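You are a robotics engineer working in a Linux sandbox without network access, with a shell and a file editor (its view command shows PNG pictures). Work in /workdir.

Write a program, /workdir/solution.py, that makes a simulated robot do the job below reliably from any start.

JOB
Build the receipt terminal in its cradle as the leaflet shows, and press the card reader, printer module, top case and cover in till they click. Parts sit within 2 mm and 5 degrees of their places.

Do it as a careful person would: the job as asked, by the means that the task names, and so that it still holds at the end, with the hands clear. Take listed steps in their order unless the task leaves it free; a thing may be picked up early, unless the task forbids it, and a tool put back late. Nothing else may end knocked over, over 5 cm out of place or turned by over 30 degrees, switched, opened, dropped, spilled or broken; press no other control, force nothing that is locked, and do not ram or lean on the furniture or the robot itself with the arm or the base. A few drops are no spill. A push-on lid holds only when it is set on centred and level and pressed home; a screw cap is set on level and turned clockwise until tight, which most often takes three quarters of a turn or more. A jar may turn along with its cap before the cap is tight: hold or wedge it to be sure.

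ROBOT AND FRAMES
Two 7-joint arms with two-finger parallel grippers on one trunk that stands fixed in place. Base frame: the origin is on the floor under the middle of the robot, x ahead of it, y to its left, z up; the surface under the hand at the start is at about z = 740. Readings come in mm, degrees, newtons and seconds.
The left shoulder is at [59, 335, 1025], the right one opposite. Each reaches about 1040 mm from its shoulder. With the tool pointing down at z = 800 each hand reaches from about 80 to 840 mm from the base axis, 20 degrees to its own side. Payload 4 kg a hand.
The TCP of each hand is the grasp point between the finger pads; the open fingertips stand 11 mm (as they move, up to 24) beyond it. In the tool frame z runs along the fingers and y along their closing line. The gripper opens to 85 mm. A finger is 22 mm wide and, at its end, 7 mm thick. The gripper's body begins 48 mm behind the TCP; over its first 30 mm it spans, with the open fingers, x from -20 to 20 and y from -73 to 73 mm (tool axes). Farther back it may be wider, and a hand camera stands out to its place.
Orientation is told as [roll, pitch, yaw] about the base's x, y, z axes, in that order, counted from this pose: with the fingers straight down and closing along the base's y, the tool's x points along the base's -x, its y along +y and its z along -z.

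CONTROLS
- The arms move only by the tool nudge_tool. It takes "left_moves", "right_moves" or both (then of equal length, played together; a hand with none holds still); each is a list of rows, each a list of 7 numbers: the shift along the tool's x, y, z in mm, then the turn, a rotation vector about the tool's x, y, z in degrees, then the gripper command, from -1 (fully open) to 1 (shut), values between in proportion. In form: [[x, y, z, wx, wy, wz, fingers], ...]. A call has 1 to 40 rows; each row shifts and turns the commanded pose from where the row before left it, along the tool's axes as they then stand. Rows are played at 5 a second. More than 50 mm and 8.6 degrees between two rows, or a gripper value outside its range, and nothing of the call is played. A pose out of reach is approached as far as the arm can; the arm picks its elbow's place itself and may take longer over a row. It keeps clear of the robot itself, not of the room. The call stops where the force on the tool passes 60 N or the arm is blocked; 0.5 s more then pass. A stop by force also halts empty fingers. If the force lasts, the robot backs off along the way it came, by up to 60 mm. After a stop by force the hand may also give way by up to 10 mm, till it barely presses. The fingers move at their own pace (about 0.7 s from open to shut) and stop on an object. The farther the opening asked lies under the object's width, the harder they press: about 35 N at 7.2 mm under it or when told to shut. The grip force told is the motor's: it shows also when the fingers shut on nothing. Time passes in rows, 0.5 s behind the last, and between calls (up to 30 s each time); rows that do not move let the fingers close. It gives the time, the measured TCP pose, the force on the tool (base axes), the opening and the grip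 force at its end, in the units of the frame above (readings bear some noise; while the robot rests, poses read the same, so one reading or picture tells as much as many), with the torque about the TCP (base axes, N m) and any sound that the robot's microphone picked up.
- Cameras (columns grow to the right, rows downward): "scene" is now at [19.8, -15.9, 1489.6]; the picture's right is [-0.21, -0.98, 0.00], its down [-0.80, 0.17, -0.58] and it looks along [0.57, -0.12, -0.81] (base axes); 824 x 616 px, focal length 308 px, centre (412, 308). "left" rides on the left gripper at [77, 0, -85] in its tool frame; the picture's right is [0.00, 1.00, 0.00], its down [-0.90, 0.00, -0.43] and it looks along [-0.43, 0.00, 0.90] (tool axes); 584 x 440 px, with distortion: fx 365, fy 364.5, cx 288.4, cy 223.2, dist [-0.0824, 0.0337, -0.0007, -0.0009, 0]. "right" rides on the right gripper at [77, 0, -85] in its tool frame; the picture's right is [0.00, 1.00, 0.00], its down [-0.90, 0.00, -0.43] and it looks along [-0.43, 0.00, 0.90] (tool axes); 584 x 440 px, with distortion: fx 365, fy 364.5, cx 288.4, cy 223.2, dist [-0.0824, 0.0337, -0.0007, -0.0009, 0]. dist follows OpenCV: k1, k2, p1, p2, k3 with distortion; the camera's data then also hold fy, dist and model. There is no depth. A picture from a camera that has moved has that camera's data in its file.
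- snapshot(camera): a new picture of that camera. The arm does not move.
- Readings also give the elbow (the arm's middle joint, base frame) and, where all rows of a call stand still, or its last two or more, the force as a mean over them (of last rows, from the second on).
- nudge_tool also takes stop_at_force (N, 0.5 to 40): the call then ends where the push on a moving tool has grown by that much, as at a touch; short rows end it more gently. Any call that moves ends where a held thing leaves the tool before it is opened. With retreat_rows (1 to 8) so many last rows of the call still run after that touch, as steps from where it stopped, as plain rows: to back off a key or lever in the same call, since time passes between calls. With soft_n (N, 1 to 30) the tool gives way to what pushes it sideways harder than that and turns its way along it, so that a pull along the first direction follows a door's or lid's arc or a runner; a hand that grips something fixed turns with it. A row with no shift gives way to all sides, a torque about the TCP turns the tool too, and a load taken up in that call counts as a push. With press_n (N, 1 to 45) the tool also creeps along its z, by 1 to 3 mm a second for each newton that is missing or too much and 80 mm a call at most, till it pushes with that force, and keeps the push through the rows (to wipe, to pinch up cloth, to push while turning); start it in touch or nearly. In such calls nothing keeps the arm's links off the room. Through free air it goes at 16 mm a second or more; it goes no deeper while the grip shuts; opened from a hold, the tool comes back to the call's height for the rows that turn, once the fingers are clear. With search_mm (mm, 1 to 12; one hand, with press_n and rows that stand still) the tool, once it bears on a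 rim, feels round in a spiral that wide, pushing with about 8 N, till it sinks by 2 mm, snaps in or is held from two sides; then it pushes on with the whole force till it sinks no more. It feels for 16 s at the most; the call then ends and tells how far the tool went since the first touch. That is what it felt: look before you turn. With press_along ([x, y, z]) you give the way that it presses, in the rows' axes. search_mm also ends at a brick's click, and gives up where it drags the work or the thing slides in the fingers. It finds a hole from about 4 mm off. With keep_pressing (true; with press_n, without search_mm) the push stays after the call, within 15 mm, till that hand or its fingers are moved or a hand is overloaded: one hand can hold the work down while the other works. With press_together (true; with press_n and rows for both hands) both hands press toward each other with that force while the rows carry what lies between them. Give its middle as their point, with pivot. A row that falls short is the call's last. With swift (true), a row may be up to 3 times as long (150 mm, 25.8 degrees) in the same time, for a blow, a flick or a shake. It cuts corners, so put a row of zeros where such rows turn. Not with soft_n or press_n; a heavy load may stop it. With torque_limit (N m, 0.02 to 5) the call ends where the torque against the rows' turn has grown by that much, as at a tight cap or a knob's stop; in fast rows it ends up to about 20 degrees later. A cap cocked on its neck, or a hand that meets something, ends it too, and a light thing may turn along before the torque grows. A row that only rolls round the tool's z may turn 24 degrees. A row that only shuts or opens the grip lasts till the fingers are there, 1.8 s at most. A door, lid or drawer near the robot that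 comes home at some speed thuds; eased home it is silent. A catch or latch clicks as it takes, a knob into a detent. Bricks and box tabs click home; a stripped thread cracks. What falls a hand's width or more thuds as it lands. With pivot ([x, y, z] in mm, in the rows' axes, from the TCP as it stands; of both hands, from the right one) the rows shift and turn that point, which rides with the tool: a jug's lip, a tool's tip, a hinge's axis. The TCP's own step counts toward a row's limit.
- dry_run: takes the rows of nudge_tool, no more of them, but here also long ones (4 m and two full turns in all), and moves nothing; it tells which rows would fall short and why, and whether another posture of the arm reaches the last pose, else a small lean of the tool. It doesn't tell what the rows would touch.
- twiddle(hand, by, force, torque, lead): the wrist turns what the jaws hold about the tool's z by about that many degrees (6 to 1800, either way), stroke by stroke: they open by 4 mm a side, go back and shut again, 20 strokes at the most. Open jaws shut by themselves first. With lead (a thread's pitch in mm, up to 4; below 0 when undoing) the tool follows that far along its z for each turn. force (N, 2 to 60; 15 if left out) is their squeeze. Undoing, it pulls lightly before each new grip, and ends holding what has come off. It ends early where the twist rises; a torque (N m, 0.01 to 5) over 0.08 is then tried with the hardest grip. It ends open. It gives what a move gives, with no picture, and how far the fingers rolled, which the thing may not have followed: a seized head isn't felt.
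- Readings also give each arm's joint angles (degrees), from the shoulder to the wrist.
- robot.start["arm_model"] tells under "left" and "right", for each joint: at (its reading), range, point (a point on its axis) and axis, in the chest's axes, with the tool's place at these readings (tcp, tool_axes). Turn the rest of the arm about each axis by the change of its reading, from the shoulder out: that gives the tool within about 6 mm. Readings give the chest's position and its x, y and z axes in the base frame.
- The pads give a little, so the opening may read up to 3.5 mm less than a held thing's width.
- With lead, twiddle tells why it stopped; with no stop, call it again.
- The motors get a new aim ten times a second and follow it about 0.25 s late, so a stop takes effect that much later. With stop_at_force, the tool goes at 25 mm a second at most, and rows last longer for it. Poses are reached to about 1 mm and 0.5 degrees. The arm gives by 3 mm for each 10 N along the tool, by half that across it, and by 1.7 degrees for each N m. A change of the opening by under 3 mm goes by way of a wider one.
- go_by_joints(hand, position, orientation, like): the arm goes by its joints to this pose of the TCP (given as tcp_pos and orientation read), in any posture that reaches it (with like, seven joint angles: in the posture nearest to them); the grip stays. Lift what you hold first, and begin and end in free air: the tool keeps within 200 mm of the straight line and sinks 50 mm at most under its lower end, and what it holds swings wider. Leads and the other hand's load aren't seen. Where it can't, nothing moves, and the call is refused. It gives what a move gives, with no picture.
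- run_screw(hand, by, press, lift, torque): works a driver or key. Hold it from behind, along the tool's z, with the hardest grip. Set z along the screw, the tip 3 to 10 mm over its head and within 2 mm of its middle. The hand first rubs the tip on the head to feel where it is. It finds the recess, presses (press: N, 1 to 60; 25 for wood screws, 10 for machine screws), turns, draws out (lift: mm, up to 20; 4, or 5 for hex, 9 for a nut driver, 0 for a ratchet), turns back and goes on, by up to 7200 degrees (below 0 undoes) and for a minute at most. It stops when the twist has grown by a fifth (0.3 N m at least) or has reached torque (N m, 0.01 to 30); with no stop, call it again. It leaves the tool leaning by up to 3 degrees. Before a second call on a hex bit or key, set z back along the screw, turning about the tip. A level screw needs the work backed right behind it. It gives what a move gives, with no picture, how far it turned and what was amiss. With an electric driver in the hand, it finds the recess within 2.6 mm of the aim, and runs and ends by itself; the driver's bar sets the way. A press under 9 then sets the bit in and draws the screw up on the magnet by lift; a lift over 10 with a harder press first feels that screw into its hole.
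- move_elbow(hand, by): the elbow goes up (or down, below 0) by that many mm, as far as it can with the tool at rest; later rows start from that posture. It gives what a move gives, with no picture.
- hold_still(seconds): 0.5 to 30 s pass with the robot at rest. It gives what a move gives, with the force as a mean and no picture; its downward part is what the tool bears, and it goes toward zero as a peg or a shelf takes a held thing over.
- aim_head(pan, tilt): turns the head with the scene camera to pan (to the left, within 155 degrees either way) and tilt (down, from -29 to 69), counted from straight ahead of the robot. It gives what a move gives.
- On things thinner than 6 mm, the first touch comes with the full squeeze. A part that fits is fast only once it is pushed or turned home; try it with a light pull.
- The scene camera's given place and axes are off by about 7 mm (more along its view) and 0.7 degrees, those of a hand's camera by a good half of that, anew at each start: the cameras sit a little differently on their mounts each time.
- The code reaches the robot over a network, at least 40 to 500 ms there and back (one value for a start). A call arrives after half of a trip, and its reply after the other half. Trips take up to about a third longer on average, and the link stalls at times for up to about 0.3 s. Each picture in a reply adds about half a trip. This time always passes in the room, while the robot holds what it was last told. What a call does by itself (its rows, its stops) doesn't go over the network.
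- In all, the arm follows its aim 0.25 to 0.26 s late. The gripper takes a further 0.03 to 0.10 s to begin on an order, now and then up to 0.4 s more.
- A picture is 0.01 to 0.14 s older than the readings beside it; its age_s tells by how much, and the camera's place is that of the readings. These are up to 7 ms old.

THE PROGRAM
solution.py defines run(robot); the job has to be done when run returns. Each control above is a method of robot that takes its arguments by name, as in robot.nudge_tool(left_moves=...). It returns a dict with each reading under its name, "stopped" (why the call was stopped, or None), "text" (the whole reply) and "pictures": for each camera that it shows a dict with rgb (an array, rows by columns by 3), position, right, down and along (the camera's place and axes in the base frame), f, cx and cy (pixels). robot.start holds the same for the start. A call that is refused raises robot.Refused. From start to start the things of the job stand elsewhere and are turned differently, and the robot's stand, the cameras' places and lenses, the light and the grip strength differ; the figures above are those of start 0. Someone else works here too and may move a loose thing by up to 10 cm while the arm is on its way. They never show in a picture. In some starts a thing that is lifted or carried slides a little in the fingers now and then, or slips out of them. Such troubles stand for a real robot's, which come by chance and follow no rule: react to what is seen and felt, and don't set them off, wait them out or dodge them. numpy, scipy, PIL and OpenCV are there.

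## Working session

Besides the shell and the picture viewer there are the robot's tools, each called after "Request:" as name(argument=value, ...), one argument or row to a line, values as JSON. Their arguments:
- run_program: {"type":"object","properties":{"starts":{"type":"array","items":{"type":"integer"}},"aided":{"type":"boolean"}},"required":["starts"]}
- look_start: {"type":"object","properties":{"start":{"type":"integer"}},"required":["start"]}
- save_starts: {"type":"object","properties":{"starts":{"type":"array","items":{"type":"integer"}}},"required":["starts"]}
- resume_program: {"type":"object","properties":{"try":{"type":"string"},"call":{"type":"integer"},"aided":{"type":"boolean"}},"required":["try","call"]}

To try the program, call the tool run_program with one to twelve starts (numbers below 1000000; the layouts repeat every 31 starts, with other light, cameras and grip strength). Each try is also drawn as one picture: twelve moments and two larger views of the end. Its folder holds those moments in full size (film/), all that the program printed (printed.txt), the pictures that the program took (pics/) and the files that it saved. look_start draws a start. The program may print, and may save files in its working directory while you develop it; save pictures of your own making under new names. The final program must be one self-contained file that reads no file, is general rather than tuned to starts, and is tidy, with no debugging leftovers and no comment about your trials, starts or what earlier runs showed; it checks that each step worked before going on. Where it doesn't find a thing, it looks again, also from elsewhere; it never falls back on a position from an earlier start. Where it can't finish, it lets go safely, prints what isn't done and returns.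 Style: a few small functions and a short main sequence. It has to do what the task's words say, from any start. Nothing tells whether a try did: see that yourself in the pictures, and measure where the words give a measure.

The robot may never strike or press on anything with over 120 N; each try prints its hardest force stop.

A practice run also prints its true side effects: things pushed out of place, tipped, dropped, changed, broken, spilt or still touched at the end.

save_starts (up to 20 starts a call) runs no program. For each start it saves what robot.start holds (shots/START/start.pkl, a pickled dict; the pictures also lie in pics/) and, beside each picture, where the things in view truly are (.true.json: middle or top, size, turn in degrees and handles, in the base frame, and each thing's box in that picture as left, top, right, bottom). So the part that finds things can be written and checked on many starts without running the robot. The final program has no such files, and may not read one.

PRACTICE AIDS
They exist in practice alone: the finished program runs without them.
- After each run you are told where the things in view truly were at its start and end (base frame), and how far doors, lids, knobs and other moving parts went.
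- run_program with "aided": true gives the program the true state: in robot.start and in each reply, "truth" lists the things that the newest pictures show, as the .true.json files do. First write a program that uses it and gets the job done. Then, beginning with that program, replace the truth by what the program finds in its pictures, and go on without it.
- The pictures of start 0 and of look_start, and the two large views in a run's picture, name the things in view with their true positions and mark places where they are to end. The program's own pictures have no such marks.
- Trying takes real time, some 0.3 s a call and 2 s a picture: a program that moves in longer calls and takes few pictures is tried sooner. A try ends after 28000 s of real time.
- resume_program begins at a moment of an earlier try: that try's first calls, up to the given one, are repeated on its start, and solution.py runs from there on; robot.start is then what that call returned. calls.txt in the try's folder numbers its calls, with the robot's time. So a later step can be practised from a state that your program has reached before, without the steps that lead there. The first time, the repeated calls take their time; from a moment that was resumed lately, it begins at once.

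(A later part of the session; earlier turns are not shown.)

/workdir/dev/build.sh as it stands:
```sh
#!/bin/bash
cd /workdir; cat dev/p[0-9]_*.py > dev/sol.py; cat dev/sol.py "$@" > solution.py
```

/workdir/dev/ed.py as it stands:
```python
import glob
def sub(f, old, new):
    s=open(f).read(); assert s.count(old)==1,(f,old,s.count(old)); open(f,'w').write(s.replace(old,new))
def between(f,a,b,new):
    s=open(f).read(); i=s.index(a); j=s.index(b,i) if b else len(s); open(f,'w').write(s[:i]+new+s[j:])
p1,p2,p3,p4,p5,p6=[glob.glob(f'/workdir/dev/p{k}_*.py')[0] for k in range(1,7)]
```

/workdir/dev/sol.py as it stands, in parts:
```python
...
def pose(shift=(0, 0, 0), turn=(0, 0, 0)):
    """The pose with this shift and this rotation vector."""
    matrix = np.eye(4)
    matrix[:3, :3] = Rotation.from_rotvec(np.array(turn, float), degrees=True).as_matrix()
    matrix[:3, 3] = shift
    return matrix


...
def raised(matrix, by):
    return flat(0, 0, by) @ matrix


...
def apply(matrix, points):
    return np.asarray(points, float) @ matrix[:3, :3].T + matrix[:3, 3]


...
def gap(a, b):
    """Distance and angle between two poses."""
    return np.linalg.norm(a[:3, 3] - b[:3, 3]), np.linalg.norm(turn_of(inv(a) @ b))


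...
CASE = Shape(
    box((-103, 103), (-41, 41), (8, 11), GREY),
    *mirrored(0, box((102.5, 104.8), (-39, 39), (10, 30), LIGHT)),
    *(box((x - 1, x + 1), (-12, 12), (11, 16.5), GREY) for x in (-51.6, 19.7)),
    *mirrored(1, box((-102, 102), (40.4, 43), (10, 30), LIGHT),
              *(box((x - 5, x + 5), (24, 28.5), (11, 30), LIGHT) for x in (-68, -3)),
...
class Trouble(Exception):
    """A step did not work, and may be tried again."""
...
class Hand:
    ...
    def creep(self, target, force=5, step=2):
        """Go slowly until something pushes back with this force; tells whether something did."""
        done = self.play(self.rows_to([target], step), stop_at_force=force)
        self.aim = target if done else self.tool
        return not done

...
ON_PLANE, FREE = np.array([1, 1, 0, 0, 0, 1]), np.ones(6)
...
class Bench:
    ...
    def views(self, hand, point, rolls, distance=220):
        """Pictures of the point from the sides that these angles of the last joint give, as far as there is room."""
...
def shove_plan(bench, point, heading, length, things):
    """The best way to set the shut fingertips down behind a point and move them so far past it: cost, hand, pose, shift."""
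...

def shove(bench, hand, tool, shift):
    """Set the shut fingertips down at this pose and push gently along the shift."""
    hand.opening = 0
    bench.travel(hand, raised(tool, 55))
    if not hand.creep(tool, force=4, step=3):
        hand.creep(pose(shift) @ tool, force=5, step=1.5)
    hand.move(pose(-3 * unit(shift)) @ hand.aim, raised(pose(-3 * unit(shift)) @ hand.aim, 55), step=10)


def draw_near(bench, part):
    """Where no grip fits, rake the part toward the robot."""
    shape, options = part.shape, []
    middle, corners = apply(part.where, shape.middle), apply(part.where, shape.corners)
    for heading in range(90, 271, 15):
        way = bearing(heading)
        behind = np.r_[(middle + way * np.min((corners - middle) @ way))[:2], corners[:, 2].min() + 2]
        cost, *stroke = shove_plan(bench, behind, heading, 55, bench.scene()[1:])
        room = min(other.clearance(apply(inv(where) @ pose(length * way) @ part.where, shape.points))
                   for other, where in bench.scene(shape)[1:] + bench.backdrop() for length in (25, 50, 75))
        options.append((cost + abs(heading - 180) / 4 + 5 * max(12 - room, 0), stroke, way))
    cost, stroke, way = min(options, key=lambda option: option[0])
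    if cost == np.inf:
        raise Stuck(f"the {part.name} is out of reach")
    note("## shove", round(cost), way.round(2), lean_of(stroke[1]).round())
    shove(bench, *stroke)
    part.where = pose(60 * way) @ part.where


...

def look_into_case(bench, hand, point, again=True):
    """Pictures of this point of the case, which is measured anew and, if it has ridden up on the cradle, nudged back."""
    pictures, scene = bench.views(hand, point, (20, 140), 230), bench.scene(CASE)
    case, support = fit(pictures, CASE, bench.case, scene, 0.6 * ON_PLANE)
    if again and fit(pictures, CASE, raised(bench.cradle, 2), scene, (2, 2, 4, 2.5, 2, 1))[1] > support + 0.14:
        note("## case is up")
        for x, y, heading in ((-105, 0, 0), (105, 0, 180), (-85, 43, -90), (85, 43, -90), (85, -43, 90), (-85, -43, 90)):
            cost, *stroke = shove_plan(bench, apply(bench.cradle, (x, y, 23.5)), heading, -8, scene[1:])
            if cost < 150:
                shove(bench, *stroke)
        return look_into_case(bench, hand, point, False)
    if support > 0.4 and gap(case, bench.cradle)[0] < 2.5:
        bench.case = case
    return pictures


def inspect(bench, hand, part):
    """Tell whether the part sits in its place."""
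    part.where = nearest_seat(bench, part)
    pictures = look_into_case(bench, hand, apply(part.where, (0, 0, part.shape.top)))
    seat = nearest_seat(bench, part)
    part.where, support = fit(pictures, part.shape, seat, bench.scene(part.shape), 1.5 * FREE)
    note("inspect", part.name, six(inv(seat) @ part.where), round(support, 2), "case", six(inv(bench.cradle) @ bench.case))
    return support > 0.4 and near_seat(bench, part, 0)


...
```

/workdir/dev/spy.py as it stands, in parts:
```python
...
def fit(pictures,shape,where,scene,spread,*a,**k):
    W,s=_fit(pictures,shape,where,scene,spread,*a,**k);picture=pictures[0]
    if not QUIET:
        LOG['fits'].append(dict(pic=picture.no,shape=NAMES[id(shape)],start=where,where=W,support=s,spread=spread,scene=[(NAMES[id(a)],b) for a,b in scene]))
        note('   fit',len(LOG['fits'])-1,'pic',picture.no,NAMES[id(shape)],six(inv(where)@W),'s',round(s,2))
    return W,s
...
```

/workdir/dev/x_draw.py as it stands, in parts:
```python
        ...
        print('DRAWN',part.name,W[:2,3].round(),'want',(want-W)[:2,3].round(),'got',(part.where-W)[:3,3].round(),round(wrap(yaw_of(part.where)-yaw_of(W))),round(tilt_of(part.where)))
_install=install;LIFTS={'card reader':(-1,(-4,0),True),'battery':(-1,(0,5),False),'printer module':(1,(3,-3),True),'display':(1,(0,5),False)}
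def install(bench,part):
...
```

```bash
cd /workdir; bash dev/sum.sh 026 | cut -c1-300; grep -A5 "## shove" runs/026_start23/trace.txt | cut -c1-150; grep -A26 -m1 "case is up" runs/026_start23/trace.txt | cut -c1-150
```

```text
== 026_start23

  ## shove 20 [-1. 0. 0.] [-15. -36. 0.] #0p22 ASKEW(782.4,196.8,740.4,-0.6,1.3,-8.6 m0.86) lv0.85
  ## DRAWN battery [809. 197.] want [-60. 0.] got [-26. 0. 0.] 3 0
  ## shove 13 [-1. 0. 0.] [-15. -27. 0.]
  ## DRAWN card reader [709. 267.] want [-60. 0.] got [-53. -4. 0.] -4 0
  ## shove 21 [-1. 0. 0.] [0. -36. 0.] #1p32 ASKEW(697.8,-212.8,739.6,-1.8,0.1,179.8 m0.9) lv0.9
  ## DRAWN cover [701. -213.] want [-60. 0.] got [-4. 0. 0.] 0 0
  ## shove 18 [-0.97 -0.26 0. ] [-15. -27. 0.]
  close printer module [623.38 40.37 740. 0. 0. 109.58] 0.47 #2p38 ASKEW(621.7,35.8,740.5,0.8,-0.5,119.1 m0.75) lv0.74
  ## DRAWN printer module [691. 66.] want [-58. -16.] got [-69. -30. 0.] 16 0
  ## LIFTED card reader [-1.27 4.18 -12.9 0. 0.1 -0.1 ] 3.2
card l0 
  ## case is up L(0.5,1.3,1.0) F(-2.4) P P I(-0.3,2.9,2.6 t3.2 s0.94 c0.8,0.4)
  ## Starting again: the card reader does not sit in its place. #3p53 ASKEW(517.5,-86.2,753.6,3.4,-0.4,-0.8 m0.84) lv0.0
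  ## in place card reader F(-2.5) P P I(-0.3,2.6,2.6 t3.0 s0.95 c0.6,0.4)
  ## Starting again: the card reader does not sit in its place. #4p59 ASKEW(517.3,-86.6,753.4,3.5,-0.6,-0.6 m0.84) lv0.0
card l175 STAGE [-7. 0. -1.] 1 [3. -0. 0.] [0. 1. -0.] [364.97 90.36 740. 0. 0. 0. ]
card l0  L(0.2,-0.6,-0.1) F(0.3)! I(-0.2,0.1,0.3 t1.3 s0.94 c-0.4,0.3)
  ## LIFTED battery [-4.53 -0.02 -12. -0.2 -0.1 0.9 ] 3.2
batte l9  SLID(-1.4,-0.2,-1.2,-0.6,2.5,-0.0 s0.95)
  ## Starting again: the battery catches on its way in. SLID(-1.2,-0.2,-1.2,-0.7,2.5,-0.1 s0.95)
batte l0 
  ## case is up SLID(0.8,-0.3,-0.7,-0.6,-0.3,-0.4 s0.98)
  ## Starting again: the battery catches on its way in.
batte l0 
  ## case is up L(-1.1,-0.2,6.8) L(-0.2,-1.0,7.0) L(-0.4,0.1,6.6) L(2.0,-0.9,0.1) I(0.2,-0.2,0.5 t1.3 s0.87 c-0.4,0.6)
main l0  SLID(0.8,0.2,0.9,-0.1,-0.2,-0.1 s0.78) L(0.5,0.3,-0.3) I(0.4,0.4,0.1 t0.7 s0.79 c0.6,-0.6)
  ## LIFTED printer module [4.7 -3.04 -16.4 0.1 -0.1 0.7 ] 3.0
print r0 
  ## case is up I(0.1,0.2,-0.1 t0.3 s0.78 c-0.5,0.7) L(0.6,0.5,1.1) P! I(1.0,-0.1,0.6 t1.6 s0.69 c0.3,-0.4)
keypa r0  L(0.4,1.2,0.4) I(0.2,0.4,0.5 t1.0 s0.84 c0.5,0.4)
  ## LIFTED display [-0.37 -3.51 -6.8 -0.1 -0. 0.2 ] 0.0
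displ r0  L(-0.0,0.3,0.5) I(0.2,0.1,0.1 t0.3 s0.84 c0.4,0.8)
top r0  L(1.8,1.5,5.9) L(-0.5,-0.0,1.5) P! I(-0.5,-0.2,-0.2 t0.3 s0.91 c-0.4,0.6)
paper r0  L(-0.2,-0.3,1.2) I(-0.1,-0.3,-0.0 t0.3 s0.99 c-0.2,0.2)
cover r0  L(0.8,-1.7,3.7) SLID(1.2,0.4,-1.2,0.1,-0.8,0.1 s0.86) L(-0.1,1.7,3.8) SLID(1.0,0.3,-0.8,0.3,-0.8,0.1 s0.78) L(-0.0,0.2,1.2) P! I(0.1,-0.6,-0.4 t0.2 s0.93 c-0.1,-0.3)
  ## The terminal is built.
== 026_start69

  ## shove 35 [-0.97 -0.26 0. ] [-15. -36. 0.]
  close printer module [751.21 259.9 740. 0. 0. -0.29] 0.61 #0p21 ASKEW(752.3,259.9,740.4,-0.1,-0.5,-0.0 m0.72) lv0.72
  ## DRAWN printer module [820. 282.] want [-58. -16.] got [-68. -22. 0.] 13 0
  ## shove 90 [-0.5 0.87 0. ] [0. -27. 0.] #1p27 ASKEW(700.6,-101.4,739.8,-0.6,0.2,95.9 m0.9) lv0.9
  ## DRAWN cover [710. -152.] want [-30. 52.] got [-9. 50. 0.] 9 0
  ## shove 25 [-0.5 0.87 0. ] [0. -27. 0.]
  close keypad [652.27 -240.67 740. 0. 0. -70.89] 0.51 #2p33 ASKEW(661.0,-237.7,740.3,0.3,0.0,-70.9 m0.87) lv0.87
  ## DRAWN keypad [677. -283.] want [-30. 52.] got [-16. 45. 0.] 14 0
  ## LIFTED card reader [1.04 -3.8 -10.8 0.2 -0.1 0. ] 3.3
card l0 
  ## case is up SLID(-0.1,-0.1,0.2,0.6,1.2,-0.0 s0.88) L(0.6,-0.1,-0.1) F(0.2)! I(-0.2,0.1,0.5 t0.4 s0.89 c-0.2,0.3)
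  ## LIFTED battery [5.48 -0.71 -15.8 -0.1 -0.1 0.5 ] 3.6
batte l0 
  ## Starting again: the battery catches on its way in.
batte l0 
  ## case is up L(-0.6,-0.7,9.4) SLID(-0.2,0.2,1.0,0.5,-2.2,-0.1 s0.64) L(-0.1,-0.1,9.3) SLID(-0.0,-0.2,1.1,0.2,-2.1,-0.3 s0.63) L(-0.3,-0.5,9.3) SLID(-0.0,0.2,0.9,0.7,-2.3,-0.1 s0.71) L(1.5,-0.1,9.5) SLID(0.0,0.0,1.1,0.4,-2.2,-0.4 s0.66) L(0.2,0.8,9.2) SLID(-0.1,0.1,1.1,0.5,-2.2,-0.4 s0.68) L(0.7,-
  ## Starting again: the battery catches on its way in. SLID(0.7,0.3,0.4,1.7,-3.0,-0.5 s0.72)
  ## Starting again: the battery is not in the fingers.
  ## Starting again: the left hand did not get to its place (stopped in row 1 (left hand): the held thing left the tool; the commanded pose is now the measured one). #3p74 ASKEW(394.2,-14.3,740.0,0.7,0.6,0.3 m0.84) lv0.85
batte l0 
  ## case is up
  ## Starting again: the battery has slipped out. #4p84 ASKEW(455.5,3.9,745.2,0.7,-8.2,-2.1 m0.81) lv0.64
  close battery [453.34 6. 740. -0. -0. -178. ] 0.59 #5p88 ASKEW(455.7,3.9,745.4,0.4,-8.6,-2.3 m0.81) lv0.58
batte l10 STAGE [-7. 0. 7.5] 1 [0. -9. 0.] [0. -0. 0.] [385.12 -9.93 740. 0. 0. 0. ]
batte l0  SLID(0.8,-0.2,-1.0,-1.0,0.1,-0.8 s0.79) L(-0.0,0.6,0.1) I(-0.3,0.2,0.5 t0.4 s0.79 c-0.5,0.5)
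main l0  L(0.5,-0.2,-1.3) I(-0.7,-0.6,0.8 t0.7 s0.73 c-0.7,0.5)
  ## LIFTED printer module [-1.56 2.31 -14.1 -0.1 0.3 0.1 ] 3.3
print l6 
  ## case is up I(-0.6,-0.6,0.2 t0.6 s0.74 c-0.6,0.6) SLID(-0.2,-0.1,-0.2,-0.0,0.1,-0.0 s0.49) L(1.0,0.1,1.2) P! I(0.6,0.2,0.7 t0.4 s0.52 c0.7,0.4)
keypa r0 
  ## Starting again: the keypad is not in the fingers. #6p126 ASKEW(816.2,-253.0,767.5,-35.5,147.7,-6.3 m0.29) lv0.06
keypa r10  L(-0.7,-0.6,0.6) I(-0.2,-0.6,-0.0 t0.5 s0.86 c0.5,0.7)
  ## LIFTED display [0.13 2.92 -6.8 -0.2 -0.2 -0.1 ] 0.0
displ r0  L(0.0,-0.1,0.3) I(0.8,0.1,0.1 t0.1 s0.89 c0.2,0.5)
top r0  L(0.3,-0.3,1.2) P! I(-0.4,0.2,0.2 t0.1 s0.9 c-0.2,0.4)
paper l3  L(0.0,-0.1,1.2) I(-0.0,0.5,1.1 t0.2 s0.75 c-0.5,0.5)
cover r6  L(0.2,-0.2,2.2) P! I(0.2,-0.0,0.4 t0.6 s0.92 c-0.5,0.3)
  ## The terminal is built.
## shove 20 [-1.  0.  0.] [-15. -36.   0.]
78 l 26 864.3 200.9 823.1 | 17.3 35.4 -174.3 F 0.4 -0.6 -0.3 w 0.1  
79 l 1 864.4 202.5 824.9 | 17.2 35.4 -174.3 F 0.4 0.0 0.1 w 0.1  
80 l 19 stop_a=4 864.2 203.9 770.2 | 17.2 35.4 -174.3 F -0.3 -0.4 0.2 w 0.1  
81 l 40 stop_a=5 821.8 204.7 772.4 | 17.2 35.8 -174.3 F 0.0 -0.2 0.7 w 0.1 FORCE 
82 l 7 825.1 204.1 825.3 | 17.2 35.8 -174.3 F 0.1 0.0 0.2 w 0.1  
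--
## shove 13 [-1.  0.  0.] [-15. -27.   0.]
101 l 21 741.3 273.0 828.3 | 16.3 26.4 -176.2 F 0.2 0.3 0.7 w 0.0  
102 l 19 stop_a=4 741.9 272.1 772.1 | 16.3 26.5 -176.3 F -0.2 0.2 -0.2 w 0.0  
103 l 40 stop_a=5 683.0 272.1 775.2 | 16.3 26.8 -176.2 F 2.0 -1.0 2.8 w 0.0  
104 l 11 stop_a=5 665.4 271.4 775.6 | 16.3 26.7 -176.2 F 1.1 -0.5 0.4 w 0.0  
105 l 7 669.0 272.3 827.8 | 16.3 26.6 -176.2 F 1.2 -0.6 0.7 w 0.0  
--
## shove 21 [-1.  0.  0.] [  0. -36.   0.]
120 r 22 756.3 -215.6 823.6 | 0.2 36.1 180.0 F 0.7 -0.3 0.1 w 0.0  
121 r 19 stop_a=4 755.3 -214.1 768.5 | 0.3 36.2 -179.9 F 0.8 0.6 -0.1 w 0.0  
122 r 40 stop_a=5 742.5 -213.0 769.5 | 0.3 36.1 -179.9 F 0.0 0.0 0.4 w 0.0 FORCE 
123 r 7 747.2 -213.3 825.2 | 0.3 36.2 -179.9 F -0.1 0.4 -0.9 w 0.0  
124 r 8 656.0 -201.6 869.9 | -0.1 0.2 -143.3 F -0.5 0.6 0.6 w 85.3  
--
## shove 18 [-0.97 -0.26  0.  ] [-15. -27.   0.]
144 l 25 746.5 92.6 825.8 | 22.6 21.7 -160.6 F 0.4 0.0 0.3 w 0.0  
145 l 1 748.5 88.7 825.5 | 22.6 21.8 -160.7 F 0.4 0.6 0.1 w 0.0  
146 l 19 stop_a=4 749.4 87.0 770.1 | 22.6 21.8 -160.7 F -0.5 -1.0 -1.5 w 0.0  
147 l 40 stop_a=5 692.1 70.7 768.5 | 22.6 21.8 -160.7 F -0.8 0.5 0.1 w 0.0  
148 l 20 stop_a=5 663.0 62.6 767.4 | 22.6 21.8 -160.7 F 0.2 0.4 0.4 w 0.0  
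## case is up
188 l 16 399.2 442.3 957.1 | -0.3 -0.1 39.9 F -0.3 0.5 -0.5 w 85.4  
189 l 1 399.6 439.5 960.3 | 0.2 0.3 40.4 F 0.6 0.2 0.4 w 85.4  
190 r 34 469.9 -89.4 844.0 | 0.1 0.1 0.1 F -0.9 -0.8 -1.1 w 0.0  
191 r 19 stop_a=4 470.3 -90.5 789.3 | 0.1 0.1 -0.1 F 0.1 -0.3 -0.3 w 0.0  
192 r 9 stop_a=5 479.8 -91.0 789.2 | 0.0 0.3 -0.1 F -3.2 -0.7 1.0 w 0.0  
193 r 7 478.6 -89.6 845.2 | 0.1 0.0 -0.1 F -0.5 -0.3 -0.4 w 0.0  
194 r 23 715.7 -91.6 845.6 | 0.0 8.9 179.7 F -0.1 0.1 0.3 w 0.0  
195 r 19 stop_a=4 714.8 -90.0 789.4 | 0.0 9.0 180.0 F 0.4 0.8 -0.5 w 0.0  
196 r 9 stop_a=5 707.2 -90.3 790.8 | -0.2 9.0 179.9 F 1.3 0.0 0.1 w 0.0 FORCE 
197 r 7 710.0 -92.0 845.4 | -0.2 9.1 179.9 F 0.1 0.6 -0.4 w 0.0  
198 r 12 508.5 -11.7 843.7 | 0.1 0.2 -90.0 F -0.5 0.0 1.0 w 0.0  
199 r 19 stop_a=4 510.5 -12.6 786.9 | -0.1 0.2 -90.1 F -0.4 0.2 0.3 w 0.0  
200 r 18 stop_a=5 510.2 -36.8 788.4 | 0.0 0.3 -90.1 F -0.4 2.7 0.4 w 0.0  
201 r 7 509.1 -35.9 843.5 | -0.1 0.2 -90.1 F 0.4 -0.7 -1.8 w 0.0  
202 r 5 675.7 -12.3 842.1 | 8.8 0.0 -90.2 F 0.5 -0.7 0.3 w 0.0  
203 r 19 stop_a=4 676.1 -12.8 788.6 | 8.9 0.0 -90.1 F 0.5 0.7 0.4 w 0.0  
204 r 18 stop_a=5 675.0 -36.6 788.4 | 9.0 0.2 -90.1 F 0.2 2.3 -0.1 w 0.0  
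205 r 7 675.9 -35.4 844.1 | 9.0 0.1 -90.1 F 0.0 0.4 0.4 w 0.0  
206 r 23 675.3 -155.6 845.1 | -9.2 -15.0 90.7 F 0.4 0.9 -0.4 w 0.0  
207 r 1 676.0 -159.7 847.1 | -9.3 -14.9 91.3 F -0.1 -0.8 -0.1 w 0.0  
208 r 19 stop_a=4 675.9 -160.0 792.2 | -9.2 -14.9 91.3 F 0.9 0.4 0.0 w 0.0  
209 r 9 stop_a=5 677.5 -147.1 791.9 | -9.3 -14.9 91.4 F 0.9 0.5 -0.4 w 0.0  
210 r 7 678.3 -151.5 848.1 | -9.3 -14.9 91.3 F -0.4 0.5 0.0 w 0.0  
211 r 5 513.5 -168.9 845.1 | -0.2 0.1 90.3 F -0.1 -0.5 0.1 w 0.0  
212 r 1 508.4 -166.4 842.1 | 0.0 0.1 90.3 F -0.1 0.2 0.1 w 0.0  
213 r 19 stop_a=4 506.5 -165.3 788.8 | 0.0 0.1 90.3 F -0.5 0.2 -0.8 w 0.0  
```

```bash
cd /workdir && PYTHONPATH=dev python - <<'P'
from ed import *
between(p6,'def look_into_case','def inspect','''def look_into_case(bench, hand, point):
    """Pictures of this point of the case, which is measured anew; an end that rides on the cradle is nudged back in."""
    pictures, scene = bench.views(hand, point, (20, 140), 230), bench.scene(CASE)
    case, support = fit(pictures, CASE, bench.case, scene, 0.6 * ON_PLANE)
    tilted, better = fit(pictures, CASE, raised(bench.cradle, 2), scene, (2, 2, 4, 2.5, 2, 1))
    if better > support + 0.14:
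        end = np.sign(tilted[2, 0])
        for x, y, heading in ((105 * end, 0, 90 + 90 * end), (85 * end, 43, -90), (85 * end, -43, 90)):
            cost, *stroke = shove_plan(bench, apply(bench.cradle, (x, y, 23.5)), heading, -7, scene[1:])
            if cost < 150:
                shove(bench, *stroke, force=6)
        raise Trouble("the case had ridden up on the cradle")
    if support > 0.4 and gap(case, bench.cradle)[0] < 2.5:
        bench.case = case
    return pictures


''')
sub(p6,"def shove(bench, hand, tool, shift):","def shove(bench, hand, tool, shift, force):")
sub(p6,"push gently along the shift.","push along the shift, with this force at most.")
sub(p6,"hand.creep(pose(shift) @ tool, force=5, step=1.5)","hand.creep(pose(shift) @ tool, force, step=1.5)")
sub(p6,"    shove(bench, *stroke)\n    part.where","    shove(bench, *stroke, force=18)\n    part.where")
sub('dev/x_draw.py',",'display':(1,(0,5),False)}",",'keypad':(-1,(-3,-4),False)}")
P
bash dev/build.sh dev/spy.py dev/x_draw.py; python -c "import solution"
```

```text
(no output)
```

Request:
run_program(
  starts=[5,23],
)

```text
start 5: the program ran to its end; ended at 1468 s after 742 calls; force stops 0; side effects: none; picture: runs/027_start5/film.png
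truly, at the start (base frame, mm): green battery middle [369.0, -71.0, 749.0], turned 161.0 degrees; main board middle [537.0, 56.0, 757.0], turned -123.0 degrees; keypad middle [584.0, -214.0, 746.0], turned 85.0 degrees; display middle [417.0, -284.0, 745.0], turned -168.0 degrees; small paper roll middle [861.0, 178.0, 755.0], turned -141.0 degrees; card reader middle [698.0, 78.0, 745.0], turned 63.0 degrees; terminal printer module middle [707.0, -196.0, 756.0], turned 117.0 degrees; top case middle [549.0, -468.0, 756.0], turned -104.0 degrees; printer cover middle [699.0, -338.0, 757.0], turned 61.0 degrees; board rest middle [537.0, 56.0, 747.0], turned -35.0 degrees; bottom case middle [595.0, -90.0, 765.0], turned -90.0 degrees; roll rest middle [700.0, 180.0, 744.0], turned 0.0 degrees
truly, at the end (base frame, mm): keypad middle [527.0, -90.0, 782.0], turned -90.0 degrees; display middle [591.0, -90.0, 781.0], turned 90.0 degrees; top case middle [559.0, -90.0, 786.0], turned -90.0 degrees; printer cover middle [664.0, -90.0, 788.0], turned -90.0 degrees; module nest middle [555.0, -625.0, 750.0], turned -86.0 degrees; bare printer module middle [678.0, -670.0, 756.0], turned 82.0 degrees; bottom case middle [595.0, -90.0, 765.0], turned -90.0 degrees; roll rest middle [700.0, 180.0, 744.0], turned 0.0 degrees
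DRAWN paper roll [862. 177.] want [-58. -16.] got [-68. -24.   0.] 1 0
DRAWN printer module [ 707. -197.] want [-58. -16.] got [-72. -24.   0.] -13 0
DRAWN cover [ 699. -338.] want [-60.   0.] got [-63.  12.   0.] 10 0
DRAWN card reader [698.  77.] want [-60.   0.] got [-57.  13.   0.] 10 0
LIFTED card reader [  1.45   4.41 -12.2    0.2    0.3   -0.2 ] 3.1
Starting again: the case had ridden up on the cradle.
LIFTED battery [-4.46 -1.52 -9.7  -0.4   0.1   0.5 ] 3.1
LIFTED printer module [  0.59  -2.82 -11.3   -0.1    0.2    0.  ] 3.4
Starting again: the case had ridden up on the cradle.
LIFTED keypad [  3.89   2.9  -21.2   -0.1   -0.2   -0.1 ] 0.4
Starting again: the fingers met something at the cover.
Starting again: the cover catches on its way in.
The terminal is built.

start 23: the program ran to its end; ended at 1465 s after 736 calls; force stops 0; side effects: none; picture: runs/027_start23/film.png
truly, at the start (base frame, mm): green battery middle [809.0, 196.0, 749.0], turned -102.0 degrees; main board middle [565.0, 137.0, 757.0], turned -97.0 degrees; keypad middle [528.0, -214.0, 746.0], turned -35.0 degrees; display middle [395.0, -11.0, 745.0], turned -148.0 degrees; small paper roll middle [497.0, 47.0, 755.0], turned 58.0 degrees; card reader middle [709.0, 266.0, 745.0], turned -155.0 degrees; terminal printer module middle [691.0, 65.0, 756.0], turned 13.0 degrees; top case middle [515.0, -356.0, 756.0], turned 132.0 degrees; printer cover middle [701.0, -213.0, 757.0], turned 90.0 degrees; board rest middle [565.0, 137.0, 747.0], turned -9.0 degrees; bottom case middle [595.0, -90.0, 765.0], turned -90.0 degrees; roll rest middle [700.0, 180.0, 744.0], turned 0.0 degrees; terminal leaflet middle [889.0, -90.0, 873.0], turned -90.0 degrees
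truly, at the end (base frame, mm): keypad middle [526.0, -90.0, 782.0], turned -90.0 degrees; display middle [591.0, -90.0, 781.0], turned -90.0 degrees; small paper roll middle [672.0, -90.0, 770.0], turned 90.0 degrees; terminal printer module middle [664.0, -90.0, 767.0], turned -90.0 degrees; top case middle [559.0, -90.0, 786.0], turned -90.0 degrees; printer cover middle [664.0, -90.0, 788.0], turned -90.0 degrees; module nest middle [555.0, -625.0, 750.0], turned -86.0 degrees; board rest middle [565.0, 137.0, 747.0], turned -9.0 degrees; bare printer module middle [678.0, -670.0, 756.0], turned 82.0 degrees; roll rest middle [689.0, 180.0, 744.0], turned 2.0 degrees; bottom case middle [594.0, -90.0, 765.0], turned -90.0 degrees
DRAWN battery [809. 197.] want [-60.   0.] got [-69.  -2.   0.] -167 0
DRAWN card reader [709. 267.] want [-60.   0.] got [-61.  -3.   0.] -12 0
DRAWN cover [ 701. -213.] want [-58. -16.] got [-71. -18.   0.] 11 0
DRAWN printer module [691.  66.] want [-58. -16.] got [-68. -32.   0.] 20 0
LIFTED card reader [  1.37   3.86 -13.3   -0.1    0.    -0.1 ] 3.1
Starting again: the case had ridden up on the cradle.
LIFTED battery [ -5.8   -1.07 -14.1   -0.2    0.1    0.8 ] 3.2
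Starting again: the battery catches on its way in.
Starting again: the case had ridden up on the cradle.
LIFTED printer module [ -1.95  -0.84 -11.8    0.4   -0.3   -0.3 ] 3.2
Starting again: the case had ridden up on the cradle.
LIFTED keypad [  4.04   2.27 -20.9   -0.1   -0.1   -0.1 ] 0.1
The terminal is built.
```

```bash
cd /workdir; bash dev/sum.sh 027 | cut -c1-420 | grep -v "shove\|LIFTED"; grep -A28 -m1 "## plan cover" runs/027_start5/trace.txt | cut -c1-150;  grep -A7 "## shove" runs/027_start23/trace.txt | head -8| cut -c1-150
```

```text
== 027_start23

  ## DRAWN battery [809. 197.] want [-60. 0.] got [-69. -2. 0.] -167 0
  ## DRAWN card reader [709. 267.] want [-60. 0.] got [-61. -3. 0.] -12 0
  ## DRAWN cover [701. -213.] want [-58. -16.] got [-71. -18. 0.] 11 0
  ## DRAWN printer module [691. 66.] want [-58. -16.] got [-68. -32. 0.] 20 0
card l0 
  ## Starting again: the case had ridden up on the cradle.
card l0  L(-0.3,-0.2,0.3) F(0.2)! I(-0.2,0.1,0.3 t0.2 s0.94 c-0.4,0.5)
batte l3  L(0.3,0.1,11.6) SLID(-0.8,0.1,-0.8,0.3,0.6,0.2 s0.95) L(0.6,0.2,11.6) SLID(-0.7,0.1,-0.8,0.4,0.6,0.1 s0.95) L(0.0,0.5,11.6) SLID(-0.7,0.2,-0.9,0.2,0.5,0.1 s0.96) L(0.7,-0.7,11.4) SLID(-0.8,-0.0,-0.8,-0.1,0.6,0.0 s0.95) L(1.2,0.5,11.5) L(0.2,-0.3,11.5) SLID(-0.8,0.2,-0.8,0.5,0.6,0.1 s0.95) L(-1.5,-1.6,14.7)
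  ## Starting again: the battery catches on its way in.
batte l0 
  ## Starting again: the case had ridden up on the cradle.
batte l0  L(0.5,-0.0,-0.2) I(-0.5,-0.4,0.8 t1.4 s0.9 c-0.3,0.6)
main l0  SLID(-1.1,-0.1,-1.0,-0.1,0.5,0.1 s0.71) L(-1.1,0.1,-0.4) I(-0.4,0.4,-0.1 t0.5 s0.78 c0.1,0.6)
print r0 
  ## Starting again: the case had ridden up on the cradle.
print r0  I(-0.5,0.5,0.4 t0.5 s0.77 c-0.5,0.3) L(0.6,0.3,1.2) P! I(0.9,-0.2,0.8 t1.4 s0.67 c-0.1,0.1)
keypa r0  L(0.9,0.3,6.0) L(-0.7,-0.1,0.8) I(-0.2,-0.4,0.9 t1.1 s0.83 c-0.6,0.5)
displ l0  L(1.6,-0.1,6.7) L(0.7,-0.3,6.5) L(-0.5,-0.0,0.3) I(-0.3,-0.0,0.5 t0.4 s0.87 c-0.5,0.6)
top r0  L(0.9,-0.2,1.1) P! I(-0.4,0.3,0.2 t0.1 s0.88 c0.8,0.2)
paper r0  L(-0.0,0.3,-0.1) I(-0.2,-0.2,0.3 t0.4 s0.96 c0.8,0.3)
cover r0  SLID(-1.3,-0.4,1.0,0.0,0.8,0.0 s0.85) L(-0.8,-0.4,1.2) P! I(-0.0,-0.3,0.2 t0.3 s0.92 c0.0,-0.0)
  ## The terminal is built.
== 027_start5

  ## DRAWN paper roll [862. 177.] want [-58. -16.] got [-68. -24. 0.] 1 0
  ## DRAWN printer module [707. -197.] want [-58. -16.] got [-72. -24. 0.] -13 0
  ## DRAWN cover [699. -338.] want [-60. 0.] got [-63. 12. 0.] 10 0
  close card reader [637.45 79.31 740. 0. 0. 162.61] 0.53 #1p35 ASKEW(641.0,90.6,740.7,-0.9,-0.1,162.9 m0.89) lv0.89
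  ## DRAWN card reader [698. 77.] want [-60. 0.] got [-57. 13. 0.] 10 0
card l0 
  ## Starting again: the case had ridden up on the cradle.
card l0  SLID(0.2,0.2,-2.1,0.5,0.3,-0.0 s0.93) L(-0.2,-0.3,0.8) F(0.1)! I(-0.2,-0.0,0.7 t0.2 s0.93 c0.6,0.3)
batte l0  SLID(0.6,-0.6,-0.8,-0.7,-0.1,-0.3 s0.9) L(-0.6,-1.0,0.3) I(-0.3,-0.6,0.1 t0.5 s0.89 c-0.1,0.6)
main l0  L(0.2,0.8,-0.3) I(0.2,0.3,0.2 t1.0 s0.74 c0.6,0.5)
  close printer module [634.86 -221.41 740. -0. -0. -166.42] 0.62
print r0 
  ## Starting again: the case had ridden up on the cradle.
  close printer module [634.92 -221.26 740. -0. -0. -166.45] 0.61 #2p70 ASKEW(634.5,-221.5,740.7,-1.3,-0.5,-166.5 m0.68) lv0.67
print r0  I(-0.5,0.4,0.4 t0.5 s0.76 c-0.5,0.0) L(-0.2,0.6,0.8) P! I(1.0,0.0,1.5 t1.4 s0.68 c-0.2,0.2)
keypa r0  L(0.4,-0.5,0.2) I(0.1,-0.1,0.5 t1.1 s0.87 c-0.1,0.4)
displ r0  L(-0.2,-1.0,0.1) I(-0.4,-0.4,1.1 t0.2 s0.86 c-0.6,-0.3)
top r0  L(-1.1,1.5,0.7) P! I(-0.4,0.0,0.8 t0.1 s0.85 c0.1,0.5)
paper l15  L(1.0,-1.6,1.0) I(-0.1,-1.6,1.1 t0.3 s0.97 c-0.4,1.2)
cover r0 
  ## Starting again: the fingers met something at the cover.
cover r5  I(-0.1,-1.8,0.3 t0.8 s0.99 c0.0,0.2) SLID(0.4,1.0,0.7,-1.1,-0.3,-0.0 s0.85) L(0.3,0.3,15.4) SLID(-0.1,-1.1,0.5,-0.2,0.1,-0.1 s0.81) L(1.3,0.7,4.0) L(-0.2,0.2,3.8) L(1.7,0.9,3.7) SLID(0.0,0.7,0.3,-0.2,-0.4,-0.0 s0.79) L(-0.1,1.0,3.5) L(1.1,-4.6,3.9) SLID(-0.1,1.6,0.7,-1.1,-0.0,-0.1 s0.79) L(-0.4,-1.7,3.2) L(1.1,1.8,3.9) L(-1.1,0.9,3.6) L(1.8,-1.3,4.6)
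  ## Starting again: the cover catches on its way in. SLID(0.3,2.0,0.7,-1.3,-0.2,0.0 s0.85) I(-0.1,-0.6,1.6 t0.3 s0.9 c-0.4,-0.1) F(-1.0) P!
cover r5  I(-0.1,-1.8,0.2 t0.6 s0.97 c-0.3,-0.6) SLID(-0.1,1.4,0.4,-0.7,0.2,-0.1 s0.87) L(0.6,0.3,4.0)! I(0.1,-0.3,0.3 t0.7 s0.91 c-0.4,-0.8)
  ## The terminal is built.
## plan cover right 0 Grip [ 0  0 26] 1 [ 0. -0.  0.] [ 0. -0.  0.] seat
558 r 21 635.6 -327.1 872.9 | 0.1 0.2 160.6 F 0.5 -0.8 -0.7 w 56.0  
560 pic 111 right [ 635.7 -327.1  872.9] F [-0.16, -0.06, 0.03]
   fit 125 pic 111 COVER [ 0.09  0.13  0.    0.    0.   -0.11] s 0.87
561 r 4 635.7 -323.4 800.7 | 0.1 0.1 160.3 F 0.6 0.1 0.4 w 42.1  
562 r 1 636.1 -328.3 805.1 | -0.4 -0.4 160.3 F -0.4 0.6 -0.4 w 42.1  
563 r 8 stop_a=6 635.8 -329.4 793.0 | -0.3 -0.4 160.3 F -0.6 -0.3 -0.7 w 42.1  
## Starting again: the fingers met something at the cover.
566 r 6 636.6 -328.6 850.5 | -0.3 -0.4 160.3 F -0.5 0.5 0.4 w 42.1  
567 r 6 651.5 -318.3 871.6 | 0.4 0.1 -153.9 F -0.1 -0.1 -0.1 w 85.4  
569 pic 112 right [ 651.5 -318.4  871.5] F [0.1, 0.13, -0.18]
570 r 15 621.7 -316.6 870.8 | 0.3 0.1 -34.0 F 0.5 0.2 -0.3 w 85.4  
572 pic 113 right [ 621.8 -316.4  870.8] F [0.07, -0.09, -0.05]
   fit 126 pic 112 COVER [ 0.03 -0.07  0.    0.    0.    0.06] s 0.88
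   fit 127 pic 112 COVER [0.04 0.07 0.   0.   0.   0.04] s 0.54
close cover [ 635.75 -326.39  740.      0.      0.    160.53] 0.9
## plan cover right 5 Grip [ 0  0 26] 0 [ 0. -0.  0.] [ 0. -0.  0.] seat
573 r 13 687.5 -73.3 905.1 | -0.3 -0.3 -133.0 F 0.1 0.3 -0.6 w 85.4  
575 pic 114 right [687.6 -73.4 905.2] F [0.34, -0.25, -0.31]
576 r 15 650.0 -84.3 907.7 | -0.2 -0.3 -13.2 F -0.8 1.0 -0.2 w 85.4  
578 pic 115 right [650.  -84.2 907.9] F [0.18, 0.16, 0.0]
   fit 128 pic 114 CASE [ 0.38 -0.97  0.    0.    0.    0.69] s 0.78
   fit 129 pic 114 CASE [-0.17  0.13 -1.08 -0.43  0.44  0.31] s 0.77
   fit 130 pic 114 ROLL [-0.14 -1.8   0.29 -0.25  0.   -0.82] s 0.99
inspect paper roll [-0.14 -1.8   0.29 -0.25  0.   -0.82] 0.99 case [0.01 0.22 0.   0.   0.   0.31]
579 r 35 635.4 -326.9 871.6 | 0.2 -0.2 70.7 F 0.7 0.2 0.1 w 36.5  
581 pic 116 right [ 635.4 -326.9  871.5] F [0.15, -0.03, -0.16]
   fit 131 pic 116 COVER [ 0.16 -0.19  0.    0.    0.   -0.05] s 0.8
582 r 4 637.4 -326.4 804.4 | 0.0 0.2 70.3 F 0.4 -0.4 0.9 w 21.7  
## shove 20 [-1.  0.  0.] [-15. -36.   0.]
78 l 26 865.4 202.5 823.7 | 17.4 35.1 -174.0 F -0.3 0.5 0.5 w 0.1  
79 l 19 stop_a=4 864.1 202.2 769.7 | 17.4 35.2 -173.9 F -0.8 -0.2 -0.4 w 0.1  
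80 l 40 stop_a=18 805.5 204.1 772.4 | 17.4 35.3 -173.9 F 1.4 -1.0 1.9 w 0.1  
81 l 20 stop_a=18 775.6 206.2 774.4 | 17.5 35.4 -173.8 F 1.9 -1.0 3.1 w 0.1  
82 l 7 777.3 205.3 826.3 | 17.4 35.2 -173.9 F -0.3 0.1 0.2 w 0.1  
83 l 1 778.1 201.5 825.1 | 17.4 35.2 -174.4 F -0.5 -0.8 0.5 w 0.1  
84 l 10 751.1 187.8 864.5 | -2.4 5.5 143.5 F 0.4 -0.1 0.7 w 85.2  
```

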